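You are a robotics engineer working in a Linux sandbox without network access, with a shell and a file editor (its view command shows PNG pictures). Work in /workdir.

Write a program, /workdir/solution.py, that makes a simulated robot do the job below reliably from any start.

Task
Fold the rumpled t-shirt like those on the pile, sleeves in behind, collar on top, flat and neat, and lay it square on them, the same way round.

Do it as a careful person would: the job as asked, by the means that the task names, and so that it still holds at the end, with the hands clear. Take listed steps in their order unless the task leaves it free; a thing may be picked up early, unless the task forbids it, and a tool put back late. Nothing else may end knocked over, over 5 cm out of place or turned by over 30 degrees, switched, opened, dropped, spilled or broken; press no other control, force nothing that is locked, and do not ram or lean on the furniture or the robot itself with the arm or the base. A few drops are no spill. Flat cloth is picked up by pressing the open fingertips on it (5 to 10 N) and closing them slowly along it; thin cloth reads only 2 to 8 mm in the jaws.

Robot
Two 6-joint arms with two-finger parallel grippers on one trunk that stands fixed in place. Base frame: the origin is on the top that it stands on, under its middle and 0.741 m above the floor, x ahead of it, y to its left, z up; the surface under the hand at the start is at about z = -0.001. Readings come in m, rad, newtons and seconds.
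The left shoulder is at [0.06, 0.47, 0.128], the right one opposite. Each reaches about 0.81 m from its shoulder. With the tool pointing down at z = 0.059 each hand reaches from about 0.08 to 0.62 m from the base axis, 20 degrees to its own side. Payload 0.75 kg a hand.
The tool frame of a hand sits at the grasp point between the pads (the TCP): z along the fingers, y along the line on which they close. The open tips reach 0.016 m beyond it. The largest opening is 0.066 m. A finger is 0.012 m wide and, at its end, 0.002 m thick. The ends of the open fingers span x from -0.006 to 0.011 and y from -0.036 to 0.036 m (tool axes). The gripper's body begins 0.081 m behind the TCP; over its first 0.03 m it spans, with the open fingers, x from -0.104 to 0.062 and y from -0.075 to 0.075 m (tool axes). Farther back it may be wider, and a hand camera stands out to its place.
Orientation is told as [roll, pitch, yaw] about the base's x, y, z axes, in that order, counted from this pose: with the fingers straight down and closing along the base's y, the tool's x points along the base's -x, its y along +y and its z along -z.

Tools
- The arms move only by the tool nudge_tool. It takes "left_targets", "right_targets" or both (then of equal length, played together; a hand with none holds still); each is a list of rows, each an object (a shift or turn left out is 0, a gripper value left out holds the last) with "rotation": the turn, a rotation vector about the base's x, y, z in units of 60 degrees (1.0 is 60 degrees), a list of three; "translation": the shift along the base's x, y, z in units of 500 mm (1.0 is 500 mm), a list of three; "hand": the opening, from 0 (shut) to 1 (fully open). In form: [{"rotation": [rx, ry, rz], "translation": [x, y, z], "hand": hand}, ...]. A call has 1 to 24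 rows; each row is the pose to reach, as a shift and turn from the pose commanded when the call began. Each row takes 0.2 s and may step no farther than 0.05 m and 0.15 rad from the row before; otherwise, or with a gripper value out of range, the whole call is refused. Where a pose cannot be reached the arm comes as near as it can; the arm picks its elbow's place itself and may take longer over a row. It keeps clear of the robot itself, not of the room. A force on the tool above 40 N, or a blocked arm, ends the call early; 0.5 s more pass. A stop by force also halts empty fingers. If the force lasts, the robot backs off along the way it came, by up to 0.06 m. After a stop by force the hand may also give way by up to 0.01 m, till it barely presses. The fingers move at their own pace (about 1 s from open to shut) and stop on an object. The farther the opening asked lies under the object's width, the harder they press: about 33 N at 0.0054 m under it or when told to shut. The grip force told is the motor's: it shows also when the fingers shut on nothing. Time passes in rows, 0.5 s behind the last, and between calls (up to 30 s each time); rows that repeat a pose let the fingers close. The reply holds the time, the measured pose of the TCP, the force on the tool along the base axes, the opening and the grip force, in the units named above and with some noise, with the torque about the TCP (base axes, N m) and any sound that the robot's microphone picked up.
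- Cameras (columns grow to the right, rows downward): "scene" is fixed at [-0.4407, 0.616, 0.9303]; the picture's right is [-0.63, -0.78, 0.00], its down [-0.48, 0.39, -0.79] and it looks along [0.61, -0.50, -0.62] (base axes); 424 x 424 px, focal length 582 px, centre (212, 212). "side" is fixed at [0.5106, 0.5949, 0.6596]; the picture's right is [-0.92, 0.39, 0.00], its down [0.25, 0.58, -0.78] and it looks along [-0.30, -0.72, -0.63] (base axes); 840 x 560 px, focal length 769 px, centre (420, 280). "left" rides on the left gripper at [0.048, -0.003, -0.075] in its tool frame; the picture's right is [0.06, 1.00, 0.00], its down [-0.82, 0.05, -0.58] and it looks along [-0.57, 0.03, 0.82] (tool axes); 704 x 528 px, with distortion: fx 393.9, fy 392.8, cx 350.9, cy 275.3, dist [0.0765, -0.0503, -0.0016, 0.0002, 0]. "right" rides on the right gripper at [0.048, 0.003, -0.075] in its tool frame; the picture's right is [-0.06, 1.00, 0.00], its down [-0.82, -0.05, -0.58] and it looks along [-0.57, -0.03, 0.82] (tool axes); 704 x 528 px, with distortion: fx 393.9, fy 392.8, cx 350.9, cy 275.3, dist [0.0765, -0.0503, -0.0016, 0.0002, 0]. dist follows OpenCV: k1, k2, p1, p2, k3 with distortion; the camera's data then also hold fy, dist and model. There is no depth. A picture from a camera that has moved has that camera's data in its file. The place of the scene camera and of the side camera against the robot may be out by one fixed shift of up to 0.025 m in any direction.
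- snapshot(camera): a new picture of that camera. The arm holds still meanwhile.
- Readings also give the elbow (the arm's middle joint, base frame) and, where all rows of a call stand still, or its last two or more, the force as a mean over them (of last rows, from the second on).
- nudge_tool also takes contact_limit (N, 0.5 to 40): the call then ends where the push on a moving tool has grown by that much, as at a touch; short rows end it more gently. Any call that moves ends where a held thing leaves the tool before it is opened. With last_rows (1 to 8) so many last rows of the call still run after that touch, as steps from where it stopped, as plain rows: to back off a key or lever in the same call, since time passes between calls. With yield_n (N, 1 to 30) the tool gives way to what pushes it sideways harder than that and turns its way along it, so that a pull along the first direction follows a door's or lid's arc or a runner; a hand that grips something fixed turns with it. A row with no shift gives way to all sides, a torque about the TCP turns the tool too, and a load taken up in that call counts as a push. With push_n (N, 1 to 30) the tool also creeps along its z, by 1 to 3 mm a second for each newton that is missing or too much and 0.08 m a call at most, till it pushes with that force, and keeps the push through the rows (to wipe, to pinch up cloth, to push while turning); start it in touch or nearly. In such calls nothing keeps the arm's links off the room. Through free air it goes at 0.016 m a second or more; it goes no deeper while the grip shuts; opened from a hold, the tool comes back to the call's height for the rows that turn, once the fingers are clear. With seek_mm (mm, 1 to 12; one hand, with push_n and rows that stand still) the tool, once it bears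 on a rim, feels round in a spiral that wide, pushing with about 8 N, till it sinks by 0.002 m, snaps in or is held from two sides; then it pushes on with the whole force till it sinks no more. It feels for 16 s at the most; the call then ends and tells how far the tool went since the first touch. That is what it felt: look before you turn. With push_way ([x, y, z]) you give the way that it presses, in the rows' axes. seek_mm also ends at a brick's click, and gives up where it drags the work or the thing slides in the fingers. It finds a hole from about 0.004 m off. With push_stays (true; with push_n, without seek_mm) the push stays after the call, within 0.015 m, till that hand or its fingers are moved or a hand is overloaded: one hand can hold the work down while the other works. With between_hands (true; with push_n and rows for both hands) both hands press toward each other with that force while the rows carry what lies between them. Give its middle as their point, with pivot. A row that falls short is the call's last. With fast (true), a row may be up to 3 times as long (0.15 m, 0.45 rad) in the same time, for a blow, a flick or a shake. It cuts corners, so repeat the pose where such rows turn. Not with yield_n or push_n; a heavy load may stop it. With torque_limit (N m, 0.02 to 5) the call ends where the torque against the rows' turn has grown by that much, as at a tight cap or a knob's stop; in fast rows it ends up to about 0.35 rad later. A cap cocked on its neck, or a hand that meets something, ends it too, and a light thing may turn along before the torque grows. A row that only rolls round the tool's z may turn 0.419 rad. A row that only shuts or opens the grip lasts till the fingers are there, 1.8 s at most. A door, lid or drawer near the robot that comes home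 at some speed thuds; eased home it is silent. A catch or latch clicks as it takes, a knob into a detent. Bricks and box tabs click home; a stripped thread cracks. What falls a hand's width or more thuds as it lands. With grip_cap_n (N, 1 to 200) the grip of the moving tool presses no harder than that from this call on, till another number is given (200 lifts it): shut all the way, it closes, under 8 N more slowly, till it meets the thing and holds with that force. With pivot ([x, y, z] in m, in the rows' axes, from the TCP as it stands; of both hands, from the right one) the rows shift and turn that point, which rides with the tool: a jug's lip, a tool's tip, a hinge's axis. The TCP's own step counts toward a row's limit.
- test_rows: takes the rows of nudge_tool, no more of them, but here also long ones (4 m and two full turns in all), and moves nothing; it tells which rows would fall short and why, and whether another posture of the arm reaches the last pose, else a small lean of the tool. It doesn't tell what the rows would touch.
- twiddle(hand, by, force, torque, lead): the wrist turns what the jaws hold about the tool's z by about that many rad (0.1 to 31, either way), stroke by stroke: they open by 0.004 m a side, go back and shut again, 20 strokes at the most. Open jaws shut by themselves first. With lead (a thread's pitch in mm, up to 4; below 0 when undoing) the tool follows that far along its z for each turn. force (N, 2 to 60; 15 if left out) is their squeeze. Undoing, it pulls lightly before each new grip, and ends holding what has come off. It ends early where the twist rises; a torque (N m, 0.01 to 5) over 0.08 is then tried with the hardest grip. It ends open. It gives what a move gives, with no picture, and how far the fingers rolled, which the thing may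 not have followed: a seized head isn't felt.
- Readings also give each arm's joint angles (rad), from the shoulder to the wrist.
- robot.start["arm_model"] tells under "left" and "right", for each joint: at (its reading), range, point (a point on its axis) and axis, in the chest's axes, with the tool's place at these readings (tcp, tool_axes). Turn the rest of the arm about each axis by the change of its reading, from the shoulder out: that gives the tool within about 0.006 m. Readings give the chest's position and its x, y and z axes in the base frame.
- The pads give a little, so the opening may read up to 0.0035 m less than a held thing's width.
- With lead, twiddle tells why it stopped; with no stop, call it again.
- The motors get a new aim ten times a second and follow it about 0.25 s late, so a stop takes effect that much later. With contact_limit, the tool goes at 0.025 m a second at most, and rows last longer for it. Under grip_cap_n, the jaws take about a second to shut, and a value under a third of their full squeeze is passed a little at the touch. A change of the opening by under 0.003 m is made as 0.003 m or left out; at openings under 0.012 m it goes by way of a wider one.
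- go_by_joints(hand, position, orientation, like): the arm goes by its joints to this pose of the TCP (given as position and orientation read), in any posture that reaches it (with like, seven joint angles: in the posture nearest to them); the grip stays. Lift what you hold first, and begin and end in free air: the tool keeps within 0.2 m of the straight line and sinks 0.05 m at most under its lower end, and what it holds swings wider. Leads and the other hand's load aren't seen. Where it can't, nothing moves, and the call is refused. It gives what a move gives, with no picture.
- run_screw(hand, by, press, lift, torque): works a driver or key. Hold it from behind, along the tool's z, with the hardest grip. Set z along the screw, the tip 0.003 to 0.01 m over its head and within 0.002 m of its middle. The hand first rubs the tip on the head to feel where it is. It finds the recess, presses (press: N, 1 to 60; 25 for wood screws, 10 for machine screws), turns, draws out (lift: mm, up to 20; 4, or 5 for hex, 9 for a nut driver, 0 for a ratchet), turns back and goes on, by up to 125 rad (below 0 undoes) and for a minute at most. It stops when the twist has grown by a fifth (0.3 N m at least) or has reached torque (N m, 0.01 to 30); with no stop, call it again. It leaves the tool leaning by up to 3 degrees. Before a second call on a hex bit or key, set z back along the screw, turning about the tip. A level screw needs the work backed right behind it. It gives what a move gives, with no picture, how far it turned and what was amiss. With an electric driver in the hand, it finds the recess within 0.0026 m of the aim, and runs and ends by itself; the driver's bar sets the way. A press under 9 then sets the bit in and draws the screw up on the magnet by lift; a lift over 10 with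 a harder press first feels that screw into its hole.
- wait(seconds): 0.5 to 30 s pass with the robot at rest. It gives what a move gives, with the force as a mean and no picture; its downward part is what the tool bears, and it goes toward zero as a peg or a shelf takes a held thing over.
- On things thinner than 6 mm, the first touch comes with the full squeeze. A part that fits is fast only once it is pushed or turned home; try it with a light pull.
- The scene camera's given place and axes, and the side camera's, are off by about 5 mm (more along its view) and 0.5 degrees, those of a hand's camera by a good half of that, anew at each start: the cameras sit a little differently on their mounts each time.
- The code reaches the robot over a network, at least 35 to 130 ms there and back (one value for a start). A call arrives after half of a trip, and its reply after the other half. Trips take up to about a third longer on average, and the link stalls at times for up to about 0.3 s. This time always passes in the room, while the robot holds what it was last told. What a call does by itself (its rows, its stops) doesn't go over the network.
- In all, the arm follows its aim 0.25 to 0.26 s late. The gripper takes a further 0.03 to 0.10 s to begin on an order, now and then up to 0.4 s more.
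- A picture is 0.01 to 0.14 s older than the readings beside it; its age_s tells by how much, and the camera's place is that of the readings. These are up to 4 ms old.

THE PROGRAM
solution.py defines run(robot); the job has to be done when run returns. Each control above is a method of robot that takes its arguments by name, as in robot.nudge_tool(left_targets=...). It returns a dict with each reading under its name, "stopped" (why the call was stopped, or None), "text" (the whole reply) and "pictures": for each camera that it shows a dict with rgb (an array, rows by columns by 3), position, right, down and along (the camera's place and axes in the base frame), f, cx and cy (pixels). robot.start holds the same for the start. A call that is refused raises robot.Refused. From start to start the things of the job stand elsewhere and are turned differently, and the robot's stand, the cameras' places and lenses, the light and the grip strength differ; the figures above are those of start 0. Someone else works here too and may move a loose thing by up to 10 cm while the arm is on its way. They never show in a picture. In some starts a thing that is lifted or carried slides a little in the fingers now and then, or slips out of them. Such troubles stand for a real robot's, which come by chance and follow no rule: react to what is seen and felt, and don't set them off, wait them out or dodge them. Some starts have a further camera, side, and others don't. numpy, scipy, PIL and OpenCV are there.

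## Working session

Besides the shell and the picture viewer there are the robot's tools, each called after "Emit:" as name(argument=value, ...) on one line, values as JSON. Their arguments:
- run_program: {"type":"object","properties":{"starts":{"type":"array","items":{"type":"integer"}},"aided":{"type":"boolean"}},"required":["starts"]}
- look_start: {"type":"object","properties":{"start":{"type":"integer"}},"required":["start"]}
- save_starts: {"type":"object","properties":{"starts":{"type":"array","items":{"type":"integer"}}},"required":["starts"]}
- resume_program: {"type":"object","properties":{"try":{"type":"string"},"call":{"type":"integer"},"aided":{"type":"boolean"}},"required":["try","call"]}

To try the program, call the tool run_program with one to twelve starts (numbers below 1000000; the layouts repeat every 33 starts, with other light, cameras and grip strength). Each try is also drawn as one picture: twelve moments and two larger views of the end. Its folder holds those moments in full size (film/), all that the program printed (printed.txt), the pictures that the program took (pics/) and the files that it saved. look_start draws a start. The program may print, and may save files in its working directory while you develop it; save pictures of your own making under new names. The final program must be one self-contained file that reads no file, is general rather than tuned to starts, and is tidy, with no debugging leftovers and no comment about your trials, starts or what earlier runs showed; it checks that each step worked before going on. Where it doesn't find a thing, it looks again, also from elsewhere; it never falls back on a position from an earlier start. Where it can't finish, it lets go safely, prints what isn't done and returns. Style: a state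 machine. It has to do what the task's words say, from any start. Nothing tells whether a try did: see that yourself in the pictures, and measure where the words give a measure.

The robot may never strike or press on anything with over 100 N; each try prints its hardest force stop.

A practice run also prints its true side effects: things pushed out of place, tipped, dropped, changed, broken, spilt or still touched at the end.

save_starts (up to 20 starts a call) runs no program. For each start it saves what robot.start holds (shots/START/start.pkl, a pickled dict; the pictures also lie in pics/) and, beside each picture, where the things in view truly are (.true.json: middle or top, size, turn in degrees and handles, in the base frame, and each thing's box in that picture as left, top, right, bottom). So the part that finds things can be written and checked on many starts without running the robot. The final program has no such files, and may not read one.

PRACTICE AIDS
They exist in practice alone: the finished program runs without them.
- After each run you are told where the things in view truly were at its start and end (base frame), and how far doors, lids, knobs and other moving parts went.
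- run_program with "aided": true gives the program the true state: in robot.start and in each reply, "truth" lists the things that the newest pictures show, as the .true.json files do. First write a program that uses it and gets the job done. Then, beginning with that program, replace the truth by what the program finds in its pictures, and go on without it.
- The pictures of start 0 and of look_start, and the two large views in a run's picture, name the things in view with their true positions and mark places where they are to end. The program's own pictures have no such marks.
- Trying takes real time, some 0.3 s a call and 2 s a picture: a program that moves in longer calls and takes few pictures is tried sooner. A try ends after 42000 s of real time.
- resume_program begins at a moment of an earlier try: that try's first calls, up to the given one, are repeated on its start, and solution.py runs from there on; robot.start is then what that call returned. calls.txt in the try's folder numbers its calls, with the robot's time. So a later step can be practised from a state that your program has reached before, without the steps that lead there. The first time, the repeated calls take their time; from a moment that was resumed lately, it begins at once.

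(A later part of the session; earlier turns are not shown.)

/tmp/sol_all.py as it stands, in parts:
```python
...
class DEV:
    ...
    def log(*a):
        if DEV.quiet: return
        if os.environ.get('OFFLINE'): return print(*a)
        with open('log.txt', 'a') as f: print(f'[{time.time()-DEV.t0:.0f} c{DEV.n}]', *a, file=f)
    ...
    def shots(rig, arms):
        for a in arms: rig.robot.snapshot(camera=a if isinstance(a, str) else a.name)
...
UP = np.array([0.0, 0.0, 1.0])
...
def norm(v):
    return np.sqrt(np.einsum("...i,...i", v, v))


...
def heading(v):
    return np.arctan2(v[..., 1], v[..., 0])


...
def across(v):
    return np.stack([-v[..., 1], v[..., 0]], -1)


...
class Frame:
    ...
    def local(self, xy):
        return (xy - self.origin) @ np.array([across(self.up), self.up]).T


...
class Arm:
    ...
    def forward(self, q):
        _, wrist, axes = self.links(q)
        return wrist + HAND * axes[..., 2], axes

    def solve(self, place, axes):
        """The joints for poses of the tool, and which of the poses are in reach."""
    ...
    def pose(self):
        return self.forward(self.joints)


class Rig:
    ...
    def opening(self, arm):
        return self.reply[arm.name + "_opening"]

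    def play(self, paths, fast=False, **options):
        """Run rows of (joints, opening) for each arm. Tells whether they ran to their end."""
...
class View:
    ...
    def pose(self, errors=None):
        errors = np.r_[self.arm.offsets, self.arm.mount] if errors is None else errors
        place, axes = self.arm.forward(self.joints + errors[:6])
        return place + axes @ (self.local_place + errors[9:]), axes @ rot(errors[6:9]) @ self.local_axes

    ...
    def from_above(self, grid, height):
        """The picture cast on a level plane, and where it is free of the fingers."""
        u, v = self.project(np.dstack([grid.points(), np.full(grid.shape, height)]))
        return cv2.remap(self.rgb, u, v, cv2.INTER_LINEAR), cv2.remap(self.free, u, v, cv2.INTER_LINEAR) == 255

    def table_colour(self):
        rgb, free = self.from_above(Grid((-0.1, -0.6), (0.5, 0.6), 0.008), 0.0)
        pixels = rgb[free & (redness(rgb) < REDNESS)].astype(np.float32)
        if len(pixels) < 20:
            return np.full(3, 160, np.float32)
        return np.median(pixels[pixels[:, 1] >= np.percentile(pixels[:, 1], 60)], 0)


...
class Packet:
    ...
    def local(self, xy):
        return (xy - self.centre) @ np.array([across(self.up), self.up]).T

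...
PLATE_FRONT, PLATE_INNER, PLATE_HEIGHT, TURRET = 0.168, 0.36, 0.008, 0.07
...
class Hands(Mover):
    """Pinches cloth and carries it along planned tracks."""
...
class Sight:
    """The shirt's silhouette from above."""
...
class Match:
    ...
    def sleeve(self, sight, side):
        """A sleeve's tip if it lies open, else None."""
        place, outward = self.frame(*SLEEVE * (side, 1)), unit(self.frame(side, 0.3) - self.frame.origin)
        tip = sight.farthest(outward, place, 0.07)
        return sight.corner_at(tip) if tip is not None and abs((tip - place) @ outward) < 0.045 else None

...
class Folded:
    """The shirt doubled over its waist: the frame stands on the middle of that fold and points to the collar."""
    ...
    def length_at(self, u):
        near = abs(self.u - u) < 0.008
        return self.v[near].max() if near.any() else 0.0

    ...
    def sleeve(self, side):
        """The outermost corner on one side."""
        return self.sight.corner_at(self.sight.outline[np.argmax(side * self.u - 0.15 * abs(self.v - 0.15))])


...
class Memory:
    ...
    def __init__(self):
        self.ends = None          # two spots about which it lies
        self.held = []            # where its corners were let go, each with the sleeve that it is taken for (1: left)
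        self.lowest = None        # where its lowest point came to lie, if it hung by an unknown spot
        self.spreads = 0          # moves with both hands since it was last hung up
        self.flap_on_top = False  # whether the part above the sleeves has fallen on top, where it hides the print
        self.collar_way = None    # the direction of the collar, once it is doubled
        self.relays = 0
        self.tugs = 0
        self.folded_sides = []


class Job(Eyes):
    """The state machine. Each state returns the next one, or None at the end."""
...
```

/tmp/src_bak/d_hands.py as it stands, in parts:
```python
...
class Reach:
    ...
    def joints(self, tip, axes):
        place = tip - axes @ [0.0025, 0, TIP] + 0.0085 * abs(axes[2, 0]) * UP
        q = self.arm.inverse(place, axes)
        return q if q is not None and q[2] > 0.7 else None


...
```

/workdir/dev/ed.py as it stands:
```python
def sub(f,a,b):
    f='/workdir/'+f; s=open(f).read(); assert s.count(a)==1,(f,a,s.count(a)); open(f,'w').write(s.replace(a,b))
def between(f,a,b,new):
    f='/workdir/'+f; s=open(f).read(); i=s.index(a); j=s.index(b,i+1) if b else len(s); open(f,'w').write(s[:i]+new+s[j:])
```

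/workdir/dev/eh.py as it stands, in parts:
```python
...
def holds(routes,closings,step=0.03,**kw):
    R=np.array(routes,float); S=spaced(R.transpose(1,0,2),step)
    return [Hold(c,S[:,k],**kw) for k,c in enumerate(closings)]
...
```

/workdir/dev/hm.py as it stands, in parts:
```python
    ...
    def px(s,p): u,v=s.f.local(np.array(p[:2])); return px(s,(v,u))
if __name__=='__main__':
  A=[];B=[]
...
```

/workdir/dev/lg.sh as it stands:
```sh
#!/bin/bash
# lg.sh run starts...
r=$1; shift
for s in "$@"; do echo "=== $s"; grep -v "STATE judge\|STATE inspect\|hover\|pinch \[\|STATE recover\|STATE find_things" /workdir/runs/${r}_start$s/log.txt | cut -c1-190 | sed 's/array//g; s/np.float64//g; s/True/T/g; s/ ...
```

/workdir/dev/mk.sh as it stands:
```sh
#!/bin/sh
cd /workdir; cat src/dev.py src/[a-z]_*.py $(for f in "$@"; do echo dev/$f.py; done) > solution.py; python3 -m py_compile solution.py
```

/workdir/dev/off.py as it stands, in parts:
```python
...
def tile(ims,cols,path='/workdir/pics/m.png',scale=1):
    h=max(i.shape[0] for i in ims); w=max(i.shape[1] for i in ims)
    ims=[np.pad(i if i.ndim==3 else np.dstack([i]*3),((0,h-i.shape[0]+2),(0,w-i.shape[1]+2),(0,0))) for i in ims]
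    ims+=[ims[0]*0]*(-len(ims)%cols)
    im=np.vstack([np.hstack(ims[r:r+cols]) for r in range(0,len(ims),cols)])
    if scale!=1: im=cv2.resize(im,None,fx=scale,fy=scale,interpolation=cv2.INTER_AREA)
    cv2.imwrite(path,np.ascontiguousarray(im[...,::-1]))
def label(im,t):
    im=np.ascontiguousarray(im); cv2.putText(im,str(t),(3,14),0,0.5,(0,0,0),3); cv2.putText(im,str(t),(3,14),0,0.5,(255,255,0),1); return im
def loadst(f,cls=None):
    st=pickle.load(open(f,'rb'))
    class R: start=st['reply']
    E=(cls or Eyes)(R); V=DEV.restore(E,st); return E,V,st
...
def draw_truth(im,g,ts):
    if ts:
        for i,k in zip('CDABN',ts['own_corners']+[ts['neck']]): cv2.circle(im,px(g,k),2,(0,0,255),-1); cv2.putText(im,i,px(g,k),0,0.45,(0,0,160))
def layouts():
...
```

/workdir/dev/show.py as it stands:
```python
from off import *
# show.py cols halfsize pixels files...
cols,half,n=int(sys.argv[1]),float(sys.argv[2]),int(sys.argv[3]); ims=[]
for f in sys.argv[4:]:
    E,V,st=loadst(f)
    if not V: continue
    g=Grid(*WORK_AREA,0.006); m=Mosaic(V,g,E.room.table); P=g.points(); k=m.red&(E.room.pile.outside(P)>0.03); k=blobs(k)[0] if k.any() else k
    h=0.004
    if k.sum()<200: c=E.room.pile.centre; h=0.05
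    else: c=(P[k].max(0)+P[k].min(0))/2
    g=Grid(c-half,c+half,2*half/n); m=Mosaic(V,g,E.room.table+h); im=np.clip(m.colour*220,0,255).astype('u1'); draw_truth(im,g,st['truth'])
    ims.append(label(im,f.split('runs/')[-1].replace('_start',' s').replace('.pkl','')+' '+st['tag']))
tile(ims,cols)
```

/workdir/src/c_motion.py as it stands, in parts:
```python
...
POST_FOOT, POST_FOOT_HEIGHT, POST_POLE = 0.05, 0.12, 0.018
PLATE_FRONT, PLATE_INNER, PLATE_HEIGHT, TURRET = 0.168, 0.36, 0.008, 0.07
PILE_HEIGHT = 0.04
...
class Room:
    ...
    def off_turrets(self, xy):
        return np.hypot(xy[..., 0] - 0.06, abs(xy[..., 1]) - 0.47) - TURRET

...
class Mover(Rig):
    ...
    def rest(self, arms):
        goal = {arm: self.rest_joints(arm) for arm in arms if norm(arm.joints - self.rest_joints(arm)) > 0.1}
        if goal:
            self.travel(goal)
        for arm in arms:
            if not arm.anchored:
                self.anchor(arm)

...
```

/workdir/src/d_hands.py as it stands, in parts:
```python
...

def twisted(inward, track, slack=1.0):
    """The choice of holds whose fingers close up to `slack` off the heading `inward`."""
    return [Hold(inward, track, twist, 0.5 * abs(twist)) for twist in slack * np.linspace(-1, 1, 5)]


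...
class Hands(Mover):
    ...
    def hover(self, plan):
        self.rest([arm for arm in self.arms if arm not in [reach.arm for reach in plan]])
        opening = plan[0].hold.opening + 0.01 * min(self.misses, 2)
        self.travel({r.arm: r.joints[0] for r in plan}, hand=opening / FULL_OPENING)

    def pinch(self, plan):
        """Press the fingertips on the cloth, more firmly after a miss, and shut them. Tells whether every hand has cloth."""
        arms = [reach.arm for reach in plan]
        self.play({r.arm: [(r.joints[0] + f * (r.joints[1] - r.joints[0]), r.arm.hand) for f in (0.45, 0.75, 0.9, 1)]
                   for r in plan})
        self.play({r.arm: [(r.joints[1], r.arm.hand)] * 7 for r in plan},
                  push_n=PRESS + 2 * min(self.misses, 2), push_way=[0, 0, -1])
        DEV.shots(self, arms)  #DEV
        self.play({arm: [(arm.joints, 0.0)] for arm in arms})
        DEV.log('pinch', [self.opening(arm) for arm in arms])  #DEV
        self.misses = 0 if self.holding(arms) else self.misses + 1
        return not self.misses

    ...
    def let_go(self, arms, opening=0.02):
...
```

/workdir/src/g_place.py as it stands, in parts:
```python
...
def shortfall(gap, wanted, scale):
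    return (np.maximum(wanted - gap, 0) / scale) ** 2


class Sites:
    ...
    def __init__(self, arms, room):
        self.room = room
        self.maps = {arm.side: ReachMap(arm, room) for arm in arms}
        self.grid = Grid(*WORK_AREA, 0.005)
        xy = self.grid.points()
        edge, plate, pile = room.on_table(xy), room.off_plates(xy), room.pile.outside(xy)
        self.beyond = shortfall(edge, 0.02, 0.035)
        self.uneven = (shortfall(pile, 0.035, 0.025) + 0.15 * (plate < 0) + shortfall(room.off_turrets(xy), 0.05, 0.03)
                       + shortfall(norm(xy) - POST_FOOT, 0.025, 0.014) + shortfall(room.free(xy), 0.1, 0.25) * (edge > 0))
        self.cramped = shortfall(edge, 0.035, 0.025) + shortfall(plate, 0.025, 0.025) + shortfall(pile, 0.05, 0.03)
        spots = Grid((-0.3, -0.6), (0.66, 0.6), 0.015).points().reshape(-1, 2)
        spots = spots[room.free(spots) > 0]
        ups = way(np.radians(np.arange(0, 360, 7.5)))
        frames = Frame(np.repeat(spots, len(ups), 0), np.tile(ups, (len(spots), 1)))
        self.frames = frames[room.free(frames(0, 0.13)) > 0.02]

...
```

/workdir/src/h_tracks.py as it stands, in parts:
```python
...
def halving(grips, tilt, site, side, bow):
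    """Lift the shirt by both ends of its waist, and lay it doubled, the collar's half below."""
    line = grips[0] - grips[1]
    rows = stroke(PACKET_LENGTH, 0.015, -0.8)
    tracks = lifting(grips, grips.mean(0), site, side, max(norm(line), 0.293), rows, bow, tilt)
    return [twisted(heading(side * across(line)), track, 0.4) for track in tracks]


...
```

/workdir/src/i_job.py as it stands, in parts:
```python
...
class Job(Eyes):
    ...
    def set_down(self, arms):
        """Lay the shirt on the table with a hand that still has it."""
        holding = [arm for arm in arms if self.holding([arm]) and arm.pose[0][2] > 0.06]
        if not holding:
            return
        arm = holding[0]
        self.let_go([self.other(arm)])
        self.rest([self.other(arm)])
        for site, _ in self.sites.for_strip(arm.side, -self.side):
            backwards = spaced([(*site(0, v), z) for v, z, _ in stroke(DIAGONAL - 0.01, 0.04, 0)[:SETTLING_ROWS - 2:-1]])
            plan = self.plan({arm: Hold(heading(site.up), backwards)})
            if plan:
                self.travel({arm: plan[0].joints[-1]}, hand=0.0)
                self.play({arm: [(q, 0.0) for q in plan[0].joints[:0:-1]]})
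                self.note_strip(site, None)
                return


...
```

View /workdir/pics/m.png

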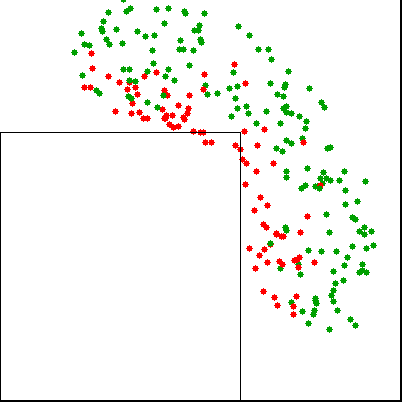

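```bash
cd /workdir/dev && cat > gr.py <<'E'
import sys,re,glob
# grip log: per pinch opening/force after closing and at the end of the carry
for d in sys.argv[1:]:
    L=open(d+'/moves.txt').read().split('\n'); st={}
    for l in open(d+'/log.txt'):
        m=re.match(r'\[\d+ c(\d+)\] STATE (\w+)',l)
        if m and not m[2].startswith(('judge','inspect','recover')): st[int(m[1])]=m[2]
    out=[]
    for i,l in enumerate(L):
        if 'push_way' in l and i+2<len(L):
            c=int(re.match(r'\[\d+ c(\d+)',l)[1]); name=st[max(k for k in st if k<=c)]
            j=i+1
            while j+1<len(L) and 'op 0.00' in L[j+1] and 'stopped' not in L[j]: j+=1
            f=lambda l:{m[0]:(float(m[1])*1e3,float(m[2])) for m in re.findall(r'\| (\w) \[.*?op \S+ (\S+) (\S+)',l)}
            a,b=f(L[i+1]),f(L[j]); dt=float(L[i+1].split()[3])-float(l.split()[3])
            out.append(name[:5]+':'+','.join('%s%.1f/%.0f>%.1f/%.0f'%(k,*a[k],*b.get(k,(0,0))) for k in sorted(a))+('!' if 'stopped' in L[j] else ''))
    print(d.split('/')[-1],' '.join(out[:9]))
E
python3 gr.py ../runs/050_start{8,29,31,5,6,11,15,19,25,26} ../runs/040_start{13,31,7}
```

```text
050_start8 hang:l2.2/32>2.2/32 sprea:l2.4/32>2.2/32,r2.4/32>2.3/32 sprea:l2.5/32>2.3/32,r2.3/32>2.2/32 halve:l2.4/6>0.6/0,r3.4/33>3.2/32!
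050_start29 hang:r2.2/29>1.8/29 sprea:l2.8/29>2.5/29,r2.4/28>2.3/29 halve:l3.8/7>3.8/6,r1.6/6>0.0/0!
050_start31 hang:r2.4/33>2.2/33 sprea:l2.4/33>2.4/32,r2.4/33>2.2/33 halve:l2.9/33>2.9/32,r2.2/5>0.5/0!
050_start5 hang:l2.4/33>2.0/33 sprea:l2.4/33>2.0/33,r2.0/33>2.0/33 sprea:l3.1/33>3.1/33,r3.4/12>3.4/11 halve:l3.7/8>3.1/6,r4.8/10>4.4/8 relay:l3.7/33>3.4/33,r3.7/33>3.4/33 tug:l3.1/33>3.1/33,r3.1/33>2.7/33 relay:l3.4/33>3.1/33,r4.1/33>3.4/33 tug:l3.1/33>3.1/32,r2.7/33>2.7/33 tug:l2.4/33>2.4/33,r3.1/33>3.1/33
050_start6 hang:l2.2/24>2.0/24 sprea:l2.7/24>2.5/24,r2.5/24>2.2/23 sprea:l2.2/24>2.1/24,r2.4/24>2.4/24 halve:l3.6/9>3.1/8,r3.5/24>3.4/24 tug:l3.2/24>3.1/24,r2.4/24>2.4/24 relay:l3.9/24>3.5/24,r3.6/24>3.5/25 tug:l4.1/7>3.9/7,r2.9/24>2.7/24 tug:l2.9/24>2.8/24,r3.4/24>3.4/23 tug:l2.9/8>0.0/0,r2.9/24>2.9/24!
050_start11 hang:r2.2/23>2.2/23 sprea:l2.2/23>2.2/23,r2.5/24>2.5/23 halve:l3.2/23>3.2/23,r3.0/7>2.5/5 tug:l3.0/23>3.0/24,r2.7/23>2.5/23 fold_:r2.7/23>2.7/23 fold_:l3.0/22>3.0/23 stack:l6.5/23>5.7/23,r8.0/21>7.0/19
050_start15 hang:r2.2/32>2.2/32 sprea:l2.0/32>1.8/32,r2.4/32>2.2/32 halve:l2.9/32>2.9/32,r3.3/6>2.9/4 tug:l3.5/32>3.5/32,r4.4/11>4.2/11 relay:l3.5/32>3.5/32,r0.0/25>0.0/25 relay:l3.1/32>3.1/32,r1.3/32>1.3/32 tug:l2.2/32>2.2/32,r5.1/19>4.4/32 tug:l3.3/32>3.1/32,r3.5/11>3.3/9 tug:l4.0/32>3.7/32,r3.1/32>2.9/32
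050_start19 hang:r2.2/21>2.2/21 sprea:l2.0/21>2.0/21,r4.6/5>3.1/3 halve:l3.9/21>3.5/21,r3.6/6>2.5/4 tug:l2.7/21>2.5/21,r3.6/21>3.1/21 fold_:r3.5/21>3.4/22 fold_:l2.5/20>2.5/21 stack:l7.7/20>6.4/18,r8.3/20>6.9/17
050_start25 hang:r2.4/33>2.0/33 sprea:l2.0/33>1.6/33,r2.4/33>2.4/32 halve:l2.4/7>2.0/4,r4.4/9>4.4/8 tug:l2.4/33>2.4/33,r2.4/33>2.4/33 fold_:r2.4/33>2.0/33 fold_:r3.6/9>3.2/8 stack:l6.0/26>5.2/22,r7.2/20>6.4/17
050_start26 hang:l2.2/27>1.8/27 sprea:l2.5/27>2.5/26,r4.0/6>3.2/5 sprea:l2.2/27>2.2/27,r2.5/27>2.5/27 halve:l3.6/8>2.9/7,r4.3/9>4.0/9 relay:l4.0/27>3.2/28,r3.6/27>3.6/27 tug:l2.9/26>2.9/27,r4.7/9>4.3/8 tug:l2.9/26>2.9/27,r2.9/27>2.9/27 relay:l3.6/27>3.2/27,r3.6/27>3.6/27 tug:l6.5/14>5.0/27,r3.6/9>2.9/27
040_start13 hang:r2.2/33>2.1/33 sprea:l2.1/33>1.6/33,r2.3/32>2.3/33 halve:l2.7/15>0.0/0,r4.0/9>3.9/9! sprea:l2.5/33>2.4/33,r2.2/33>2.0/33 sprea:l3.0/32>2.9/33,r2.7/33>2.7/33 hang:r3.1/33>2.5/33 sprea:l1.8/33>1.8/33,r2.4/33>2.3/33 sprea:l2.2/33>2.1/33,r2.0/33>1.9/33 turn_:r2.9/6>2.6/6
040_start31 hang:r2.2/33>2.2/33 sprea:l2.2/33>1.9/33,r2.4/33>2.4/33 halve:l3.1/33>2.9/33,r4.8/10>4.6/9 tug:l3.8/33>3.6/33,r2.4/33>2.4/33 fold_:r3.6/33>3.6/33 fold_:r2.2/33>1.9/33 hang:r0.0/26>0.0/26 hang:r0.0/26>0.0/26 hang:r1.2/33>1.2/33
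040_start7 hang:r2.2/23>2.2/23 sprea:l3.2/4>3.2/4,r2.4/23>2.4/23 halve:l3.2/5>2.7/3,r3.0/9>2.4/7 tug:l2.4/23>2.4/23,r2.4/23>2.4/23 fold_:r2.4/23>2.4/23 fold_:r4.3/8>4.1/8 stack:l6.5/12>5.1/23,r5.4/15>3.8/23
```

```bash
cd /workdir && cat > dev/p2.py <<'E'
_pinch=Hands.pinch
def pinch(self,plan):
    ok=_pinch(self,plan); arms=[r.arm for r in plan]
    def show(t): DEV.log(t,self.reply['time_s'],[(self.opening(a),self.reply[a.name+'_finger_force']) for a in arms])
    show('first')
    self.play({a:[(a.joints,0.0)]*3 for a in arms}); show('repeat')
    self.play({a:[(a.joints,0.0)]*2 for a in arms},grip_cap_n=60); show('cap60')
    self.play({a:[(a.joints,0.0)]*2 for a in arms},grip_cap_n=200); show('cap200')
    self.play({a:[(a.joints,0.01)] for a in arms}); show('0.01')
    self.play({a:[(a.joints,0.0)] for a in arms}); show('shut')
    self.play({a:[(a.joints,0.09)] for a in arms}); show('0.09')
    self.play({a:[(a.joints,0.0)] for a in arms}); show('shut')
    DEV.max_moves=0
    return ok
Hands.pinch=pinch
E
sed -i 's/self.plan({arm: Hold(heading(site.up), backwards)})/self.plan({arm: twisted(heading(site.up), backwards)})/' src/i_job.py; dev/mk.sh p2; grep MARK runs/050_start29/log.txt
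```

```text
[83 c61] MARK 1 inspect t 108.4
[249 c82] MARK 2 inspect t 145.5
[413 c105] MARK 3 inspect t 183.3
```

Emit:
resume_program(try="050_start29", call=105, aided=true)

```text
start 29: the program ran to its end; ended at 229 s after 17 calls; force stops 0; side effects: team shirt is still touched; picture: runs/052_start29/film.png
truly, at the start (base frame, m): red t-shirt middle [0.089, -0.139, 0.016], its own corners (two of the hem, then the upper outer ends) [[0.144, -0.133, -0.003], [0.083, -0.143, -0.004], [0.077, -0.07, -0.004], [0.095, -0.262, -0.004]], the middle of its top edge [0.035, -0.158, -0.004], 22% lying open; folded red t-shirt middle [0.186, 0.196, 0.026], turned 61.0 degrees; folded red t-shirt middle [0.177, 0.194, 0.005], turned 59.0 degrees
truly, at the end (base frame, m): red t-shirt middle [0.313, -0.019, 0.012], its own corners (two of the hem, then the upper outer ends) [[0.415, -0.051, -0.093], [0.367, 0.034, 0.042], [0.251, 0.081, -0.004], [0.24, -0.152, 0.003]], the middle of its top edge [0.398, 0.004, 0.001], 27% lying open; folded red t-shirt middle [0.177, 0.194, 0.005], turned 59.0 degrees; folded red t-shirt middle [0.186, 0.196, 0.026], turned 61.0 degrees
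Not done
```

```bash
cd /workdir && cut -c1-200 runs/052*/log.txt; cd dev; python3 show.py 6 0.28 260 ../runs/050_start5/st{05,06,07,08,09,10}.pkl ../runs/050_start6/st0{5,6,7,8,9}.pkl ../runs/050_start26/st0{5,6,7,8,9}.pkl ../runs/050_start26/st10.pkl ../runs/050_start15/st0{4,5,7,8,9}.pkl ../runs/050_start15/st1{0,1}.pkl
```

```text
[278 c105] resumed /workdir/runs/050_start29/st03.pkl
[281 c105] STATE judge
[281 c105] STATE judge_open
[281 c105] match 229 92 0.73 0.004 True [True, True, True, True]
[281 c105] STATE halve
[288 c105] plan 1.18 [('right', 0.15, array([ 0.297, -0.276]), array([ 0.111, -0.249]), 30), ('left', 0.43, array([0.219, 0.013]), array([0.189, 0.039]), 30)]
[295 c107] hover shift mm [0 0] changed cm2 0.0
[296 c108] hover shift mm [2 2] changed cm2 0.0
[370 c113] pinch [0.0016, 0.0038]
[370 c113] first 205.1 [(0.0016, 5.4), (0.0038, 7.0)]
[381 c114] repeat 206.3 [(0.0016, 5.3), (0.0038, 6.8)]
[391 c115] cap60 207.3 [(0.0016, 5.4), (0.0038, 7.6)]
[401 c116] cap200 208.2 [(0.0016, 5.9), (0.0038, 7.2)]
[459 c117] 0.01 213.8 [(0.0016, 5.6), (0.0038, 7.5)]
[520 c118] shut 219.4 [(0.0016, 5.5), (0.0038, 7.0)]
[533 c119] 0.09 220.7 [(0.0049, 0.0), (0.0054, 0.0)]
[543 c120] shut 221.6 [(0.0, 22.9), (0.0028, 29.0)]
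[598 c122] TROUBLE the cloth slipped, or an arm was stopped
```

View /workdir/pics/m.png

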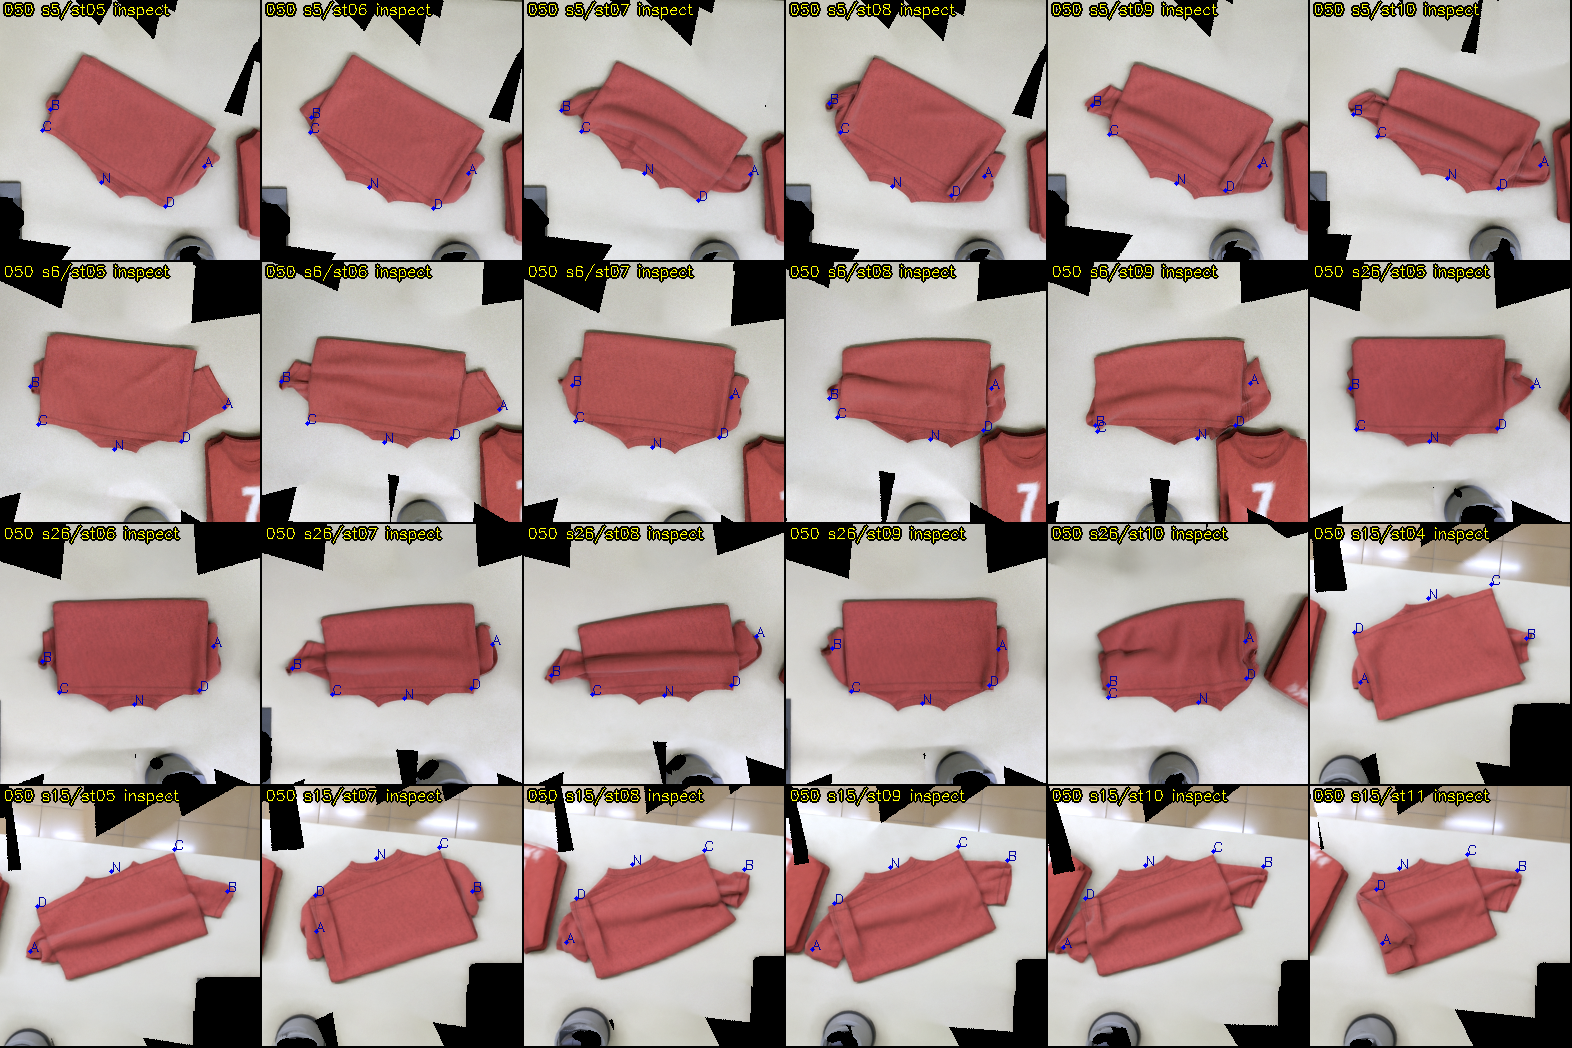

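```bash
cd /workdir && dev/lg.sh 050 26 15 11 19 25 | cut -c1-150 | grep -v "^M[123] "
```

```text
=== 26

M4 c133] match 230 100 .74 .002 F [TTTT] halve 5.33 
M5 c157] half [.328 .225 .225 .224 .174] relay 5.32 
M6 c181] half [.33  .231 .233 .189 .199] tug .15 
M7 c204] half [.324 .208 .199 .204 .248] tug .13 
M8 c227] half [.323 .192 .181 .219 .247] relay 5.31 
M9 c251] half [.328 .233 .232 .19  .208] tug .09 
M10 c280] half [.31  .219 .206 .17  .175] tug .09 
M11 c303] half [.342 .153 .168 .186 .232] start_over hang 1.85 
M12 c326] match 94 7 .32 .001 F [FFTF] hang_by_lowest 1.77 
M13 c349] match 119 20 .45 .0 F [TFFF] spread .5 
M14 c374] match 164 66 .6 .003 F [TTTF] spread .34 
=== 15

M4 c128] half [.322 .223 .22  .195 .202] tug .05 
M5 c150] half [.338 .192 .192 .234 .231] relay 1.58 TROUBLE a pinch caught no cloth 
M6 c171] half [.339 .198 .192 .232 .231] relay 1.59 
M7 c194] half [.325 .233 .228 .195 .204] tug .06 
M8 c216] half [.317 .216 .204 .214 .223] tug .03 
M9 c238] half [.319 .213 .21  .22  .241] tug .03 
M10 c260] half [.32  .204 .205 .19  .25 ] fold_side .1 
M11 c279] sides [.24  .207] [.12  .119 .122 .13  .13 ] [.12  .19  .216 .148 .12 ] fold_side .08 
M12 c298] sides [.182 .211] [.093 .106 .117 .121 .11 ] [.092 .09  .087 .084 .081] start_over hang .95 
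M13 c319] match 94 4 .38 .001 F [FFTF] hang_by_lowest 1.49 
M14 c340] match 101 12 .34 .0 F [FFTF] spread 1.95 
=== 11

M4 c135] half [.322 .227 .222 .216 .204] tug .07 
M5 c158] half [.325 .221 .222 .243 .25 ] fold_side .12 
M6 c178] sides [.238 .223] [.12  .18  .2   .146 .116] [.12  .125 .128 .128 .126] fold_side .84 
M7 c198] sides [.167 .219] [.084 .087 .089 .089 .088] [.085 .091 .093 .093 .085] stack .61 check_pile 
M8 c232] 
=== 19

M4 c133] half [.318 .222 .222 .211 .221] tug .11 
M5 c156] half [.322 .221 .22  .248 .247] fold_side .12 
M6 c176] sides [.237 .22 ] [.119 .185 .205 .169 .12 ] [.12  .123 .124 .123 .122] fold_side .74 
M7 c195] sides [.168 .217] [.086 .087 .089 .09  .09 ] [.086 .088 .089 .088 .085] stack 3.54 check_pile 
M8 c228] 
=== 25

M4 c131] half [.317 .224 .229 .239 .21 ] tug .06 
M5 c153] half [.32  .214 .219 .247 .24 ] fold_side .05 
M6 c172] sides [.246 .222] [.126 .187 .211 .184 .123] [.124 .126 .127 .127 .123] fold_side .56 
M7 c192] sides [.166 .218] [.084 .084 .085 .083 .079] [.085 .089 .092 .093 .086] stack 1.44 check_pile 
M8 c226] 
```

```bash
cd /workdir
cd dev && cat > sl.py <<'E'
from off import *
# sl.py cols marks: sleeves close-up in the fold's frame (mirrored so that outward = right, fold at top)
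class SG(Grid):
    def __init__(s,f,side): s.f,s.side,s.step,s.shape=f,side,0.00125,(176,128)
    def points(s): r,c=np.indices(s.shape); return s.f(s.side*(0.11+c*s.step),r*s.step)
    def px(s,p): u,v=s.f.local(np.array(p[:2])); return (int((s.side*u-0.11)/s.step),int(v/s.step))
def sleeves(f):
    E,V,st=loadst(f); F=Folded(Sight(V,E.room),st['job']['memory']['collar_way']); out=[]
    for s in (1,-1):
        g=SG(F.frame,s); c=F.frame(s*0.19,0.12)
        v=min(V,key=lambda v:norm(v.pose()[0][:2]-c)+2*(1-v.from_above(g,E.room.table+0.008)[1].mean()))
        im=v.from_above(g,E.room.table+0.008)[0]/v.table_colour(); im=np.clip((im-0.1)*300,0,255).astype('u1').copy()
        if st['truth']:
            for p in st['truth']['own_corners'][2:]: cv2.circle(im,g.px(p),3,(0,0,255),1)
        cv2.circle(im,g.px(F.sleeve(s).tip),2,(0,200,0),-1)
        out.append(label(im,f.split('runs/0')[1].replace('_start',' ').replace('/st',':')[:-4]))
    return out
def after(run,state):
    import re
    for d in sorted(glob.glob(f'../runs/{run}_start*')):
        last=None
        for l in open(d+'/log.txt'):
            if 'STATE' in l and l.split()[-1] not in('inspect',): last=l.split()[-1]
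            if 'MARK' in l and last==state: yield d+'/st%02d.pkl'%int(l.split()[3])
if __name__=='__main__':
    fs=sys.argv[2:] if '/' in sys.argv[2] else [f for r in sys.argv[3:] for f in after(r,sys.argv[2])]
    tile([i for f in fs for i in sleeves(f)],int(sys.argv[1]))
E
python3 sl.py 12 halve 040 050
```

```text
(no output)
```

View /workdir/pics/m.png

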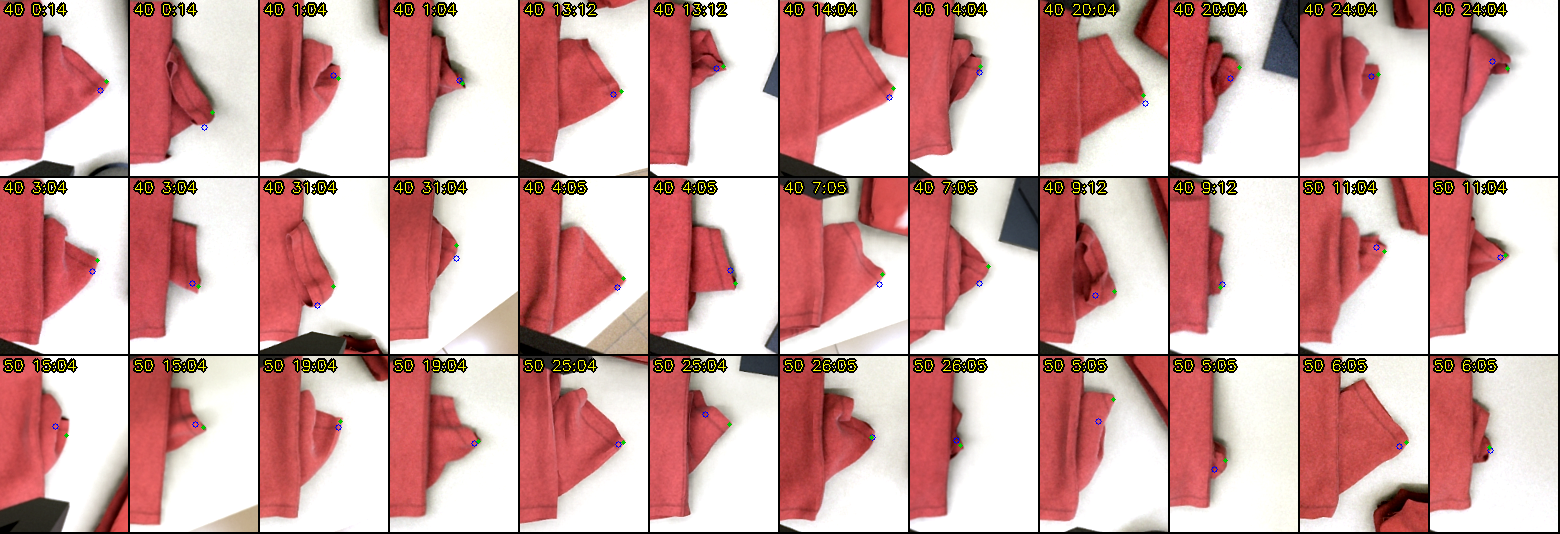

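```bash
cd /workdir/dev && python3 sl.py 12 tug 040 050; for s in 0 1 13 14 20 24 3 31 4 7 9; do echo -n "$s: "; grep -h "half \[\|STATE tug\|STATE relay\|STATE fold_side" ../runs/040_start$s/log.txt | sed 's/.*\] half//; s/.*STATE//; s/0\././g' | tr '\n' ' '; echo; done
```

```text
0:  [.323 .221 .226 .244 .213]  tug  [.325 .221 .223 .245 .223]  fold_side 
1:  [.324 .227 .225 .209 .201]  tug  [.326 .224 .224 .235 .237]  fold_side  fold_side 
13:  [.319 .217 .209 .236 .202]  tug  [.322 .216 .208 .239 .235]  fold_side  fold_side 
14:  [.328 .217 .223 .252 .198]  tug  [.328 .213 .22  .249 .222]  fold_side 
20:  [.315 .228 .229 .239 .196]  tug  [.319 .226 .223 .242 .238]  fold_side  fold_side 
24:  [.323 .223 .221 .208 .207]  tug  [.324 .213 .203 .242 .223]  fold_side  fold_side 
3:  [.326 .23  .228 .232 .197]  tug  [.326 .23  .227 .234 .232]  fold_side  fold_side 
31:  [.325 .225 .228 .201 .193]  tug  [.326 .221 .225 .212 .25 ]  fold_side  fold_side 
4:  [.322 .239 .23  .239 .217]  tug  [.322 .236 .232 .237 .236]  fold_side  fold_side 
7:  [.321 .221 .237 .238 .208]  tug  [.322 .219 .237 .238 .236]  fold_side  fold_side 
9:  [.315 .224 .229 .203 .174]  tug  [.316 .222 .225 .213 .173]  relay  [.319 .235 .235 .208 .184]  tug  [.318 .228 .229 .217 .247]  fold_side 
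```

View /workdir/pics/m.png

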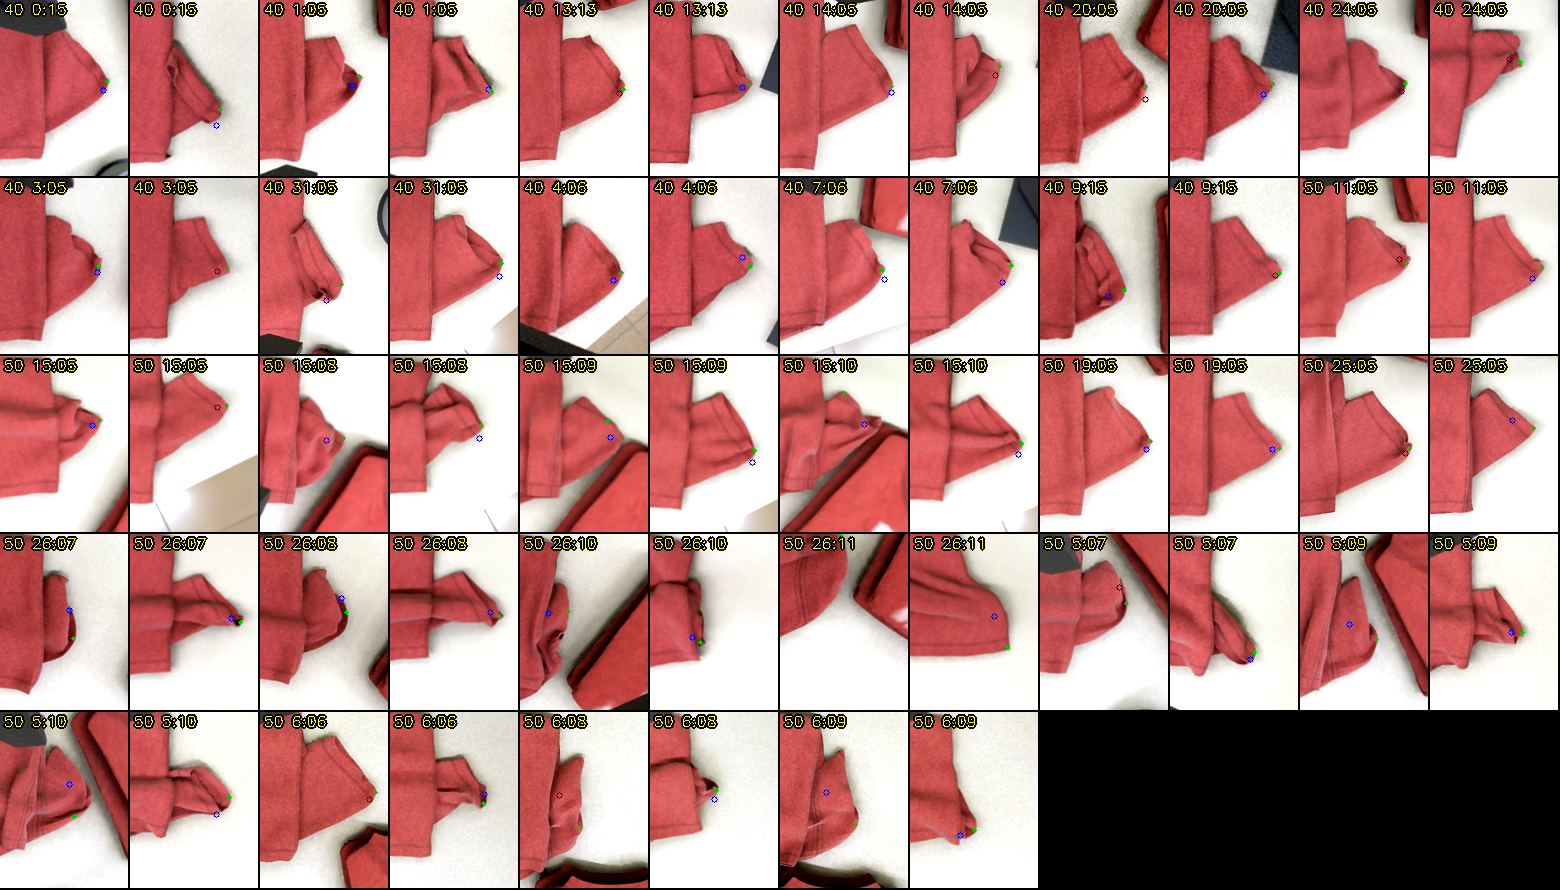

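```bash
cd /workdir/dev && cat > /tmp/e.py <<'E'
import sys; sys.path.insert(0,'/workdir/dev')
from ed import *
f='src/d_hands.py'
sub(f,'''        DEV.log('pinch', [self.opening''','''        # Jaws that meet a thick bunch squeeze only gently, till they are shut a second time from nearly closed.
        weak = [arm for arm in arms if self.reply[arm.name + "_finger_force"] < 13 and self.opening(arm) < 0.0055]
        for hand in (0.09, 0.0) if weak else ():
            self.play({arm: [(arm.joints, hand)] for arm in weak})
        DEV.log('pinch', len(weak), [self.opening''')
sub('src/c_motion.py','0.168, 0.36, 0.008, 0.07','0.168, 0.36, 0.008, 0.097')
sub('src/g_place.py','shortfall(room.off_turrets(xy), 0.05, 0.03)','shortfall(room.off_turrets(xy), 0.025, 0.03)')
sub(f,'def twisted(inward, track, slack=1.0):','def twisted(inward, track, slack=1.0, opening=0.03):')
sub(f,'0.5 * abs(twist)) for','0.5 * abs(twist), opening) for')
sub('src/h_tracks.py','track, 0.4) for track in tracks]','track, 0.4, 0.042) for track in tracks]')
E
python3 /tmp/e.py; cat > p3.py <<'E'
def sweep_sleeves(self,v0,v1,u0,push,tilt):
    fold=self.fold; holds=[]
    for s in (self.side,-self.side):
        track=[(*fold.frame(s*(u0+f*(0.26-u0)),v0+f*(v1-v0)),0,0,tilt) for f in np.linspace(0,1,21)]
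        holds.append(twisted(heading(-s*across(fold.frame.up)),track,0.3,0.0))
    plan=self.plan(dict(zip(self.arms,holds))); self.hover(plan); arms=[r.arm for r in plan]
    self.play({r.arm: [(r.joints[0] + f * (r.joints[1] - r.joints[0]), r.arm.hand) for f in (0.45, 0.75, 0.85, 0.9)] for r in plan})
    self.play({a: [(a.joints, 0.0)] * 9 for a in arms}, push_n=push+1, push_way=[0, 0, -1])
    DEV.shots(self,arms)
    paths={}
    for r in plan:
        dz=r.arm.pose[0][2]+0.002-r.arm.forward(r.joints[2])[0][2]
        paths[r.arm]=[(r.arm.solve(r.arm.forward(q)[0]+dz*UP,r.arm.forward(q)[1])[0],0.0) for q in r.joints[2:]]
    self.play(paths,push_n=push,push_way=[0,0,-1])
    DEV.shots(self,arms)
    self.let_go(arms); self.rest(self.arms); self.moves+=1
def judge_half(self):
    fold=self.fold
    DEV.log('half', np.array([fold.width, *[fold.length_at(s * 0.045) for s in (1, -1)], *[(s * fold.u).max() for s in (1, -1)]]))
    if not Q: return None
    f,*a=Q.pop(0); f(self,*a); return self.inspect
Job.judge_half=judge_half
Q=[(sweep_sleeves,0.115,0.125,0.145,2,0.45),(sweep_sleeves,0.09,0.125,0.172,2,0.45)]
E
./mk.sh p3
```

```text
(no output)
```

Emit:
resume_program(try="050_start15", call=128, aided=true)

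```text
start 15: the program ran to its end; ended at 304 s after 47 calls; force stops 0; side effects: shirt pile was pushed out of place; picture: runs/053_start15/film.png
truly, at the start (base frame, m): red t-shirt middle [0.167, -0.22, 0.015], its own corners (two of the hem, then the upper outer ends) [[0.208, -0.182, -0.004], [0.165, -0.227, -0.005], [0.117, -0.171, -0.006], [0.245, -0.315, -0.006]], the middle of its top edge [0.135, -0.268, -0.005], 22% lying open; folded red t-shirt middle [0.297, 0.152, 0.024], turned 76.0 degrees; folded red t-shirt middle [0.288, 0.156, 0.003], turned 74.0 degrees
truly, at the end (base frame, m): red t-shirt middle [0.23, -0.013, 0.0], its own corners (two of the hem, then the upper outer ends) [[0.366, -0.141, -0.001], [0.267, 0.114, -0.003], [0.191, 0.181, 0.002], [0.283, -0.256, -0.002]], the middle of its top edge [0.331, -0.007, -0.005], 48% lying open; folded red t-shirt middle [0.326, 0.193, 0.024], turned 42.0 degrees; folded red t-shirt middle [0.319, 0.195, 0.003], turned 40.0 degrees
```

```bash
cd /workdir && grep -v STATE runs/053*/log.txt | cut -c1-200; grep push_way runs/053*/moves.txt | cut -c1-300; cd dev; python3 show.py 3 0.28 400 ../runs/050_start15/st04.pkl ../runs/053*/st*.pkl
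```

```text
[441 c128] resumed /workdir/runs/050_start15/st04.pkl
[445 c128] half [0.322 0.223 0.22  0.195 0.202]
[553 c153] MARK 5 inspect t 270.0
[553 c153] half [0.343 0.213 0.204 0.194 0.245]
[661 c175] MARK 6 inspect t 303.8
[661 c175] half [0.322 0.166 0.195 0.199 0.253]
[472 c131] t 242.4 9 {'push_n': 3, 'push_way': [0, 0, -1]} | r [ 0.328 -0.345  0.018] err [ 0.  1. -9.] F [0.7, 0.8, 5.5] op 0.00 0.0 25.5 | l [ 0.246 -0.051  0.031] err [  4.   1. -17.] F [1.1, -2.3, 6.7] op 0.00 0.0 25.1
[513 c134] t 247.1 20 {'push_n': 2, 'push_way': [0, 0, -1]} | r [ 0.366 -0.454  0.007] err [-8.  8. -4.] F [-8.7, 5.9, 7.2] op 0.00 0.0 25.4 | l [0.221 0.059 0.008] err [-0. -5.  4.] F [1.3, -8.3, 6.0] op 0.00 0.0 24.7
[579 c156] t 276.5 9 {'push_n': 3, 'push_way': [0, 0, -1]} | r [ 0.293 -0.276  0.019] err [ -0.  -1. -12.] F [1.8, 1.9, 3.4] op 0.00 0.0 25.5 | l [0.19  0.069 0.028] err [ -0.   1. -15.] F [0.8, -0.9, 5.4] op 0.00 0.0 23.0
[628 c159] t 281.4 21 {'push_n': 2, 'push_way': [0, 0, -1]} | r [ 0.349 -0.352  0.004] err [-11.   5.  -1.] F [-9.1, 1.6, 4.2] op 0.00 0.0 24.7 | l [0.199 0.159 0.009] err [-3. -5.  5.] F [-0.3, -7.7, 6.2] op 0.00 0.0 23.0
```

View /workdir/pics/m.png

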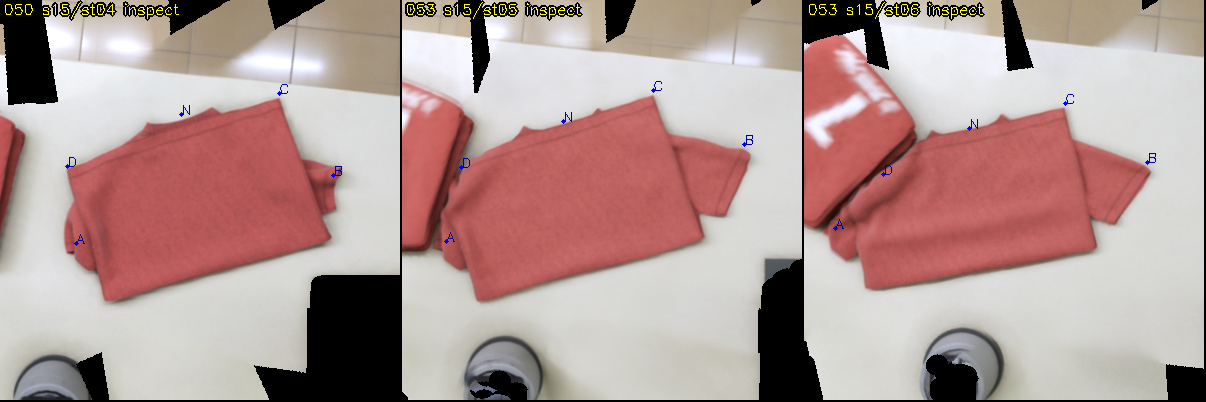

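```bash
cd /workdir/dev && cat > p3.py <<'E'
def sweep_sleeves(self,s,v0,v1,u0,push,tilt):
    fold=self.fold; inward=heading(-s*across(fold.frame.up))
    track=[(*fold.frame(s*(u0+f*(0.26-u0)),v0+f*(v1-v0)),0,0,tilt) for f in np.linspace(0,1,16)]
    holds=[twisted(inward,track,0.3,0.0),twisted(inward+np.pi,[(*fold.frame(-s*0.06,v0),0,0,0.1)]*16,1.0,0.0)][::s*self.side]
    plan=self.plan(dict(zip(self.arms,holds))); self.hover(plan); arms=[r.arm for r in plan]
    r,pin=sorted(plan,key=lambda r:r.arm.side!=s*self.side)
    self.play({r.arm: [(r.joints[0] + f * (r.joints[1] - r.joints[0]), r.arm.hand) for f in (0.45, 0.75, 0.85, 0.9)] for r in plan})
    self.play({pin.arm: [(pin.arm.joints, 0.0)] * 9}, push_n=10, push_way=[0, 0, -1])
    self.play({r.arm: [(r.arm.joints, 0.0)] * 9}, push_n=push+1, push_way=[0, 0, -1])
    dz=r.arm.pose[0][2]+0.002-r.arm.forward(r.joints[2])[0][2]
    self.play({r.arm:[(r.arm.solve(r.arm.forward(q)[0]+dz*UP,r.arm.forward(q)[1])[0],0.0) for q in r.joints[2:]]},push_n=push,push_way=[0,0,-1])
    self.let_go(arms,0.0); self.rest(self.arms); self.moves+=1
def judge_half(self):
    fold=self.fold
    DEV.log('half', np.array([fold.width, *[fold.length_at(s * 0.045) for s in (1, -1)], *[(s * fold.u).max() for s in (1, -1)]]))
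    if not Q: return None
    f,*a=Q.pop(0); f(self,*a); return self.inspect
Job.judge_half=judge_half
Q=[(sweep_sleeves,1,0.115,0.125,0.145,1,0.45),(sweep_sleeves,-1,0.115,0.125,0.145,1,0.45)]
E
./mk.sh p3
```

```text
(no output)
```

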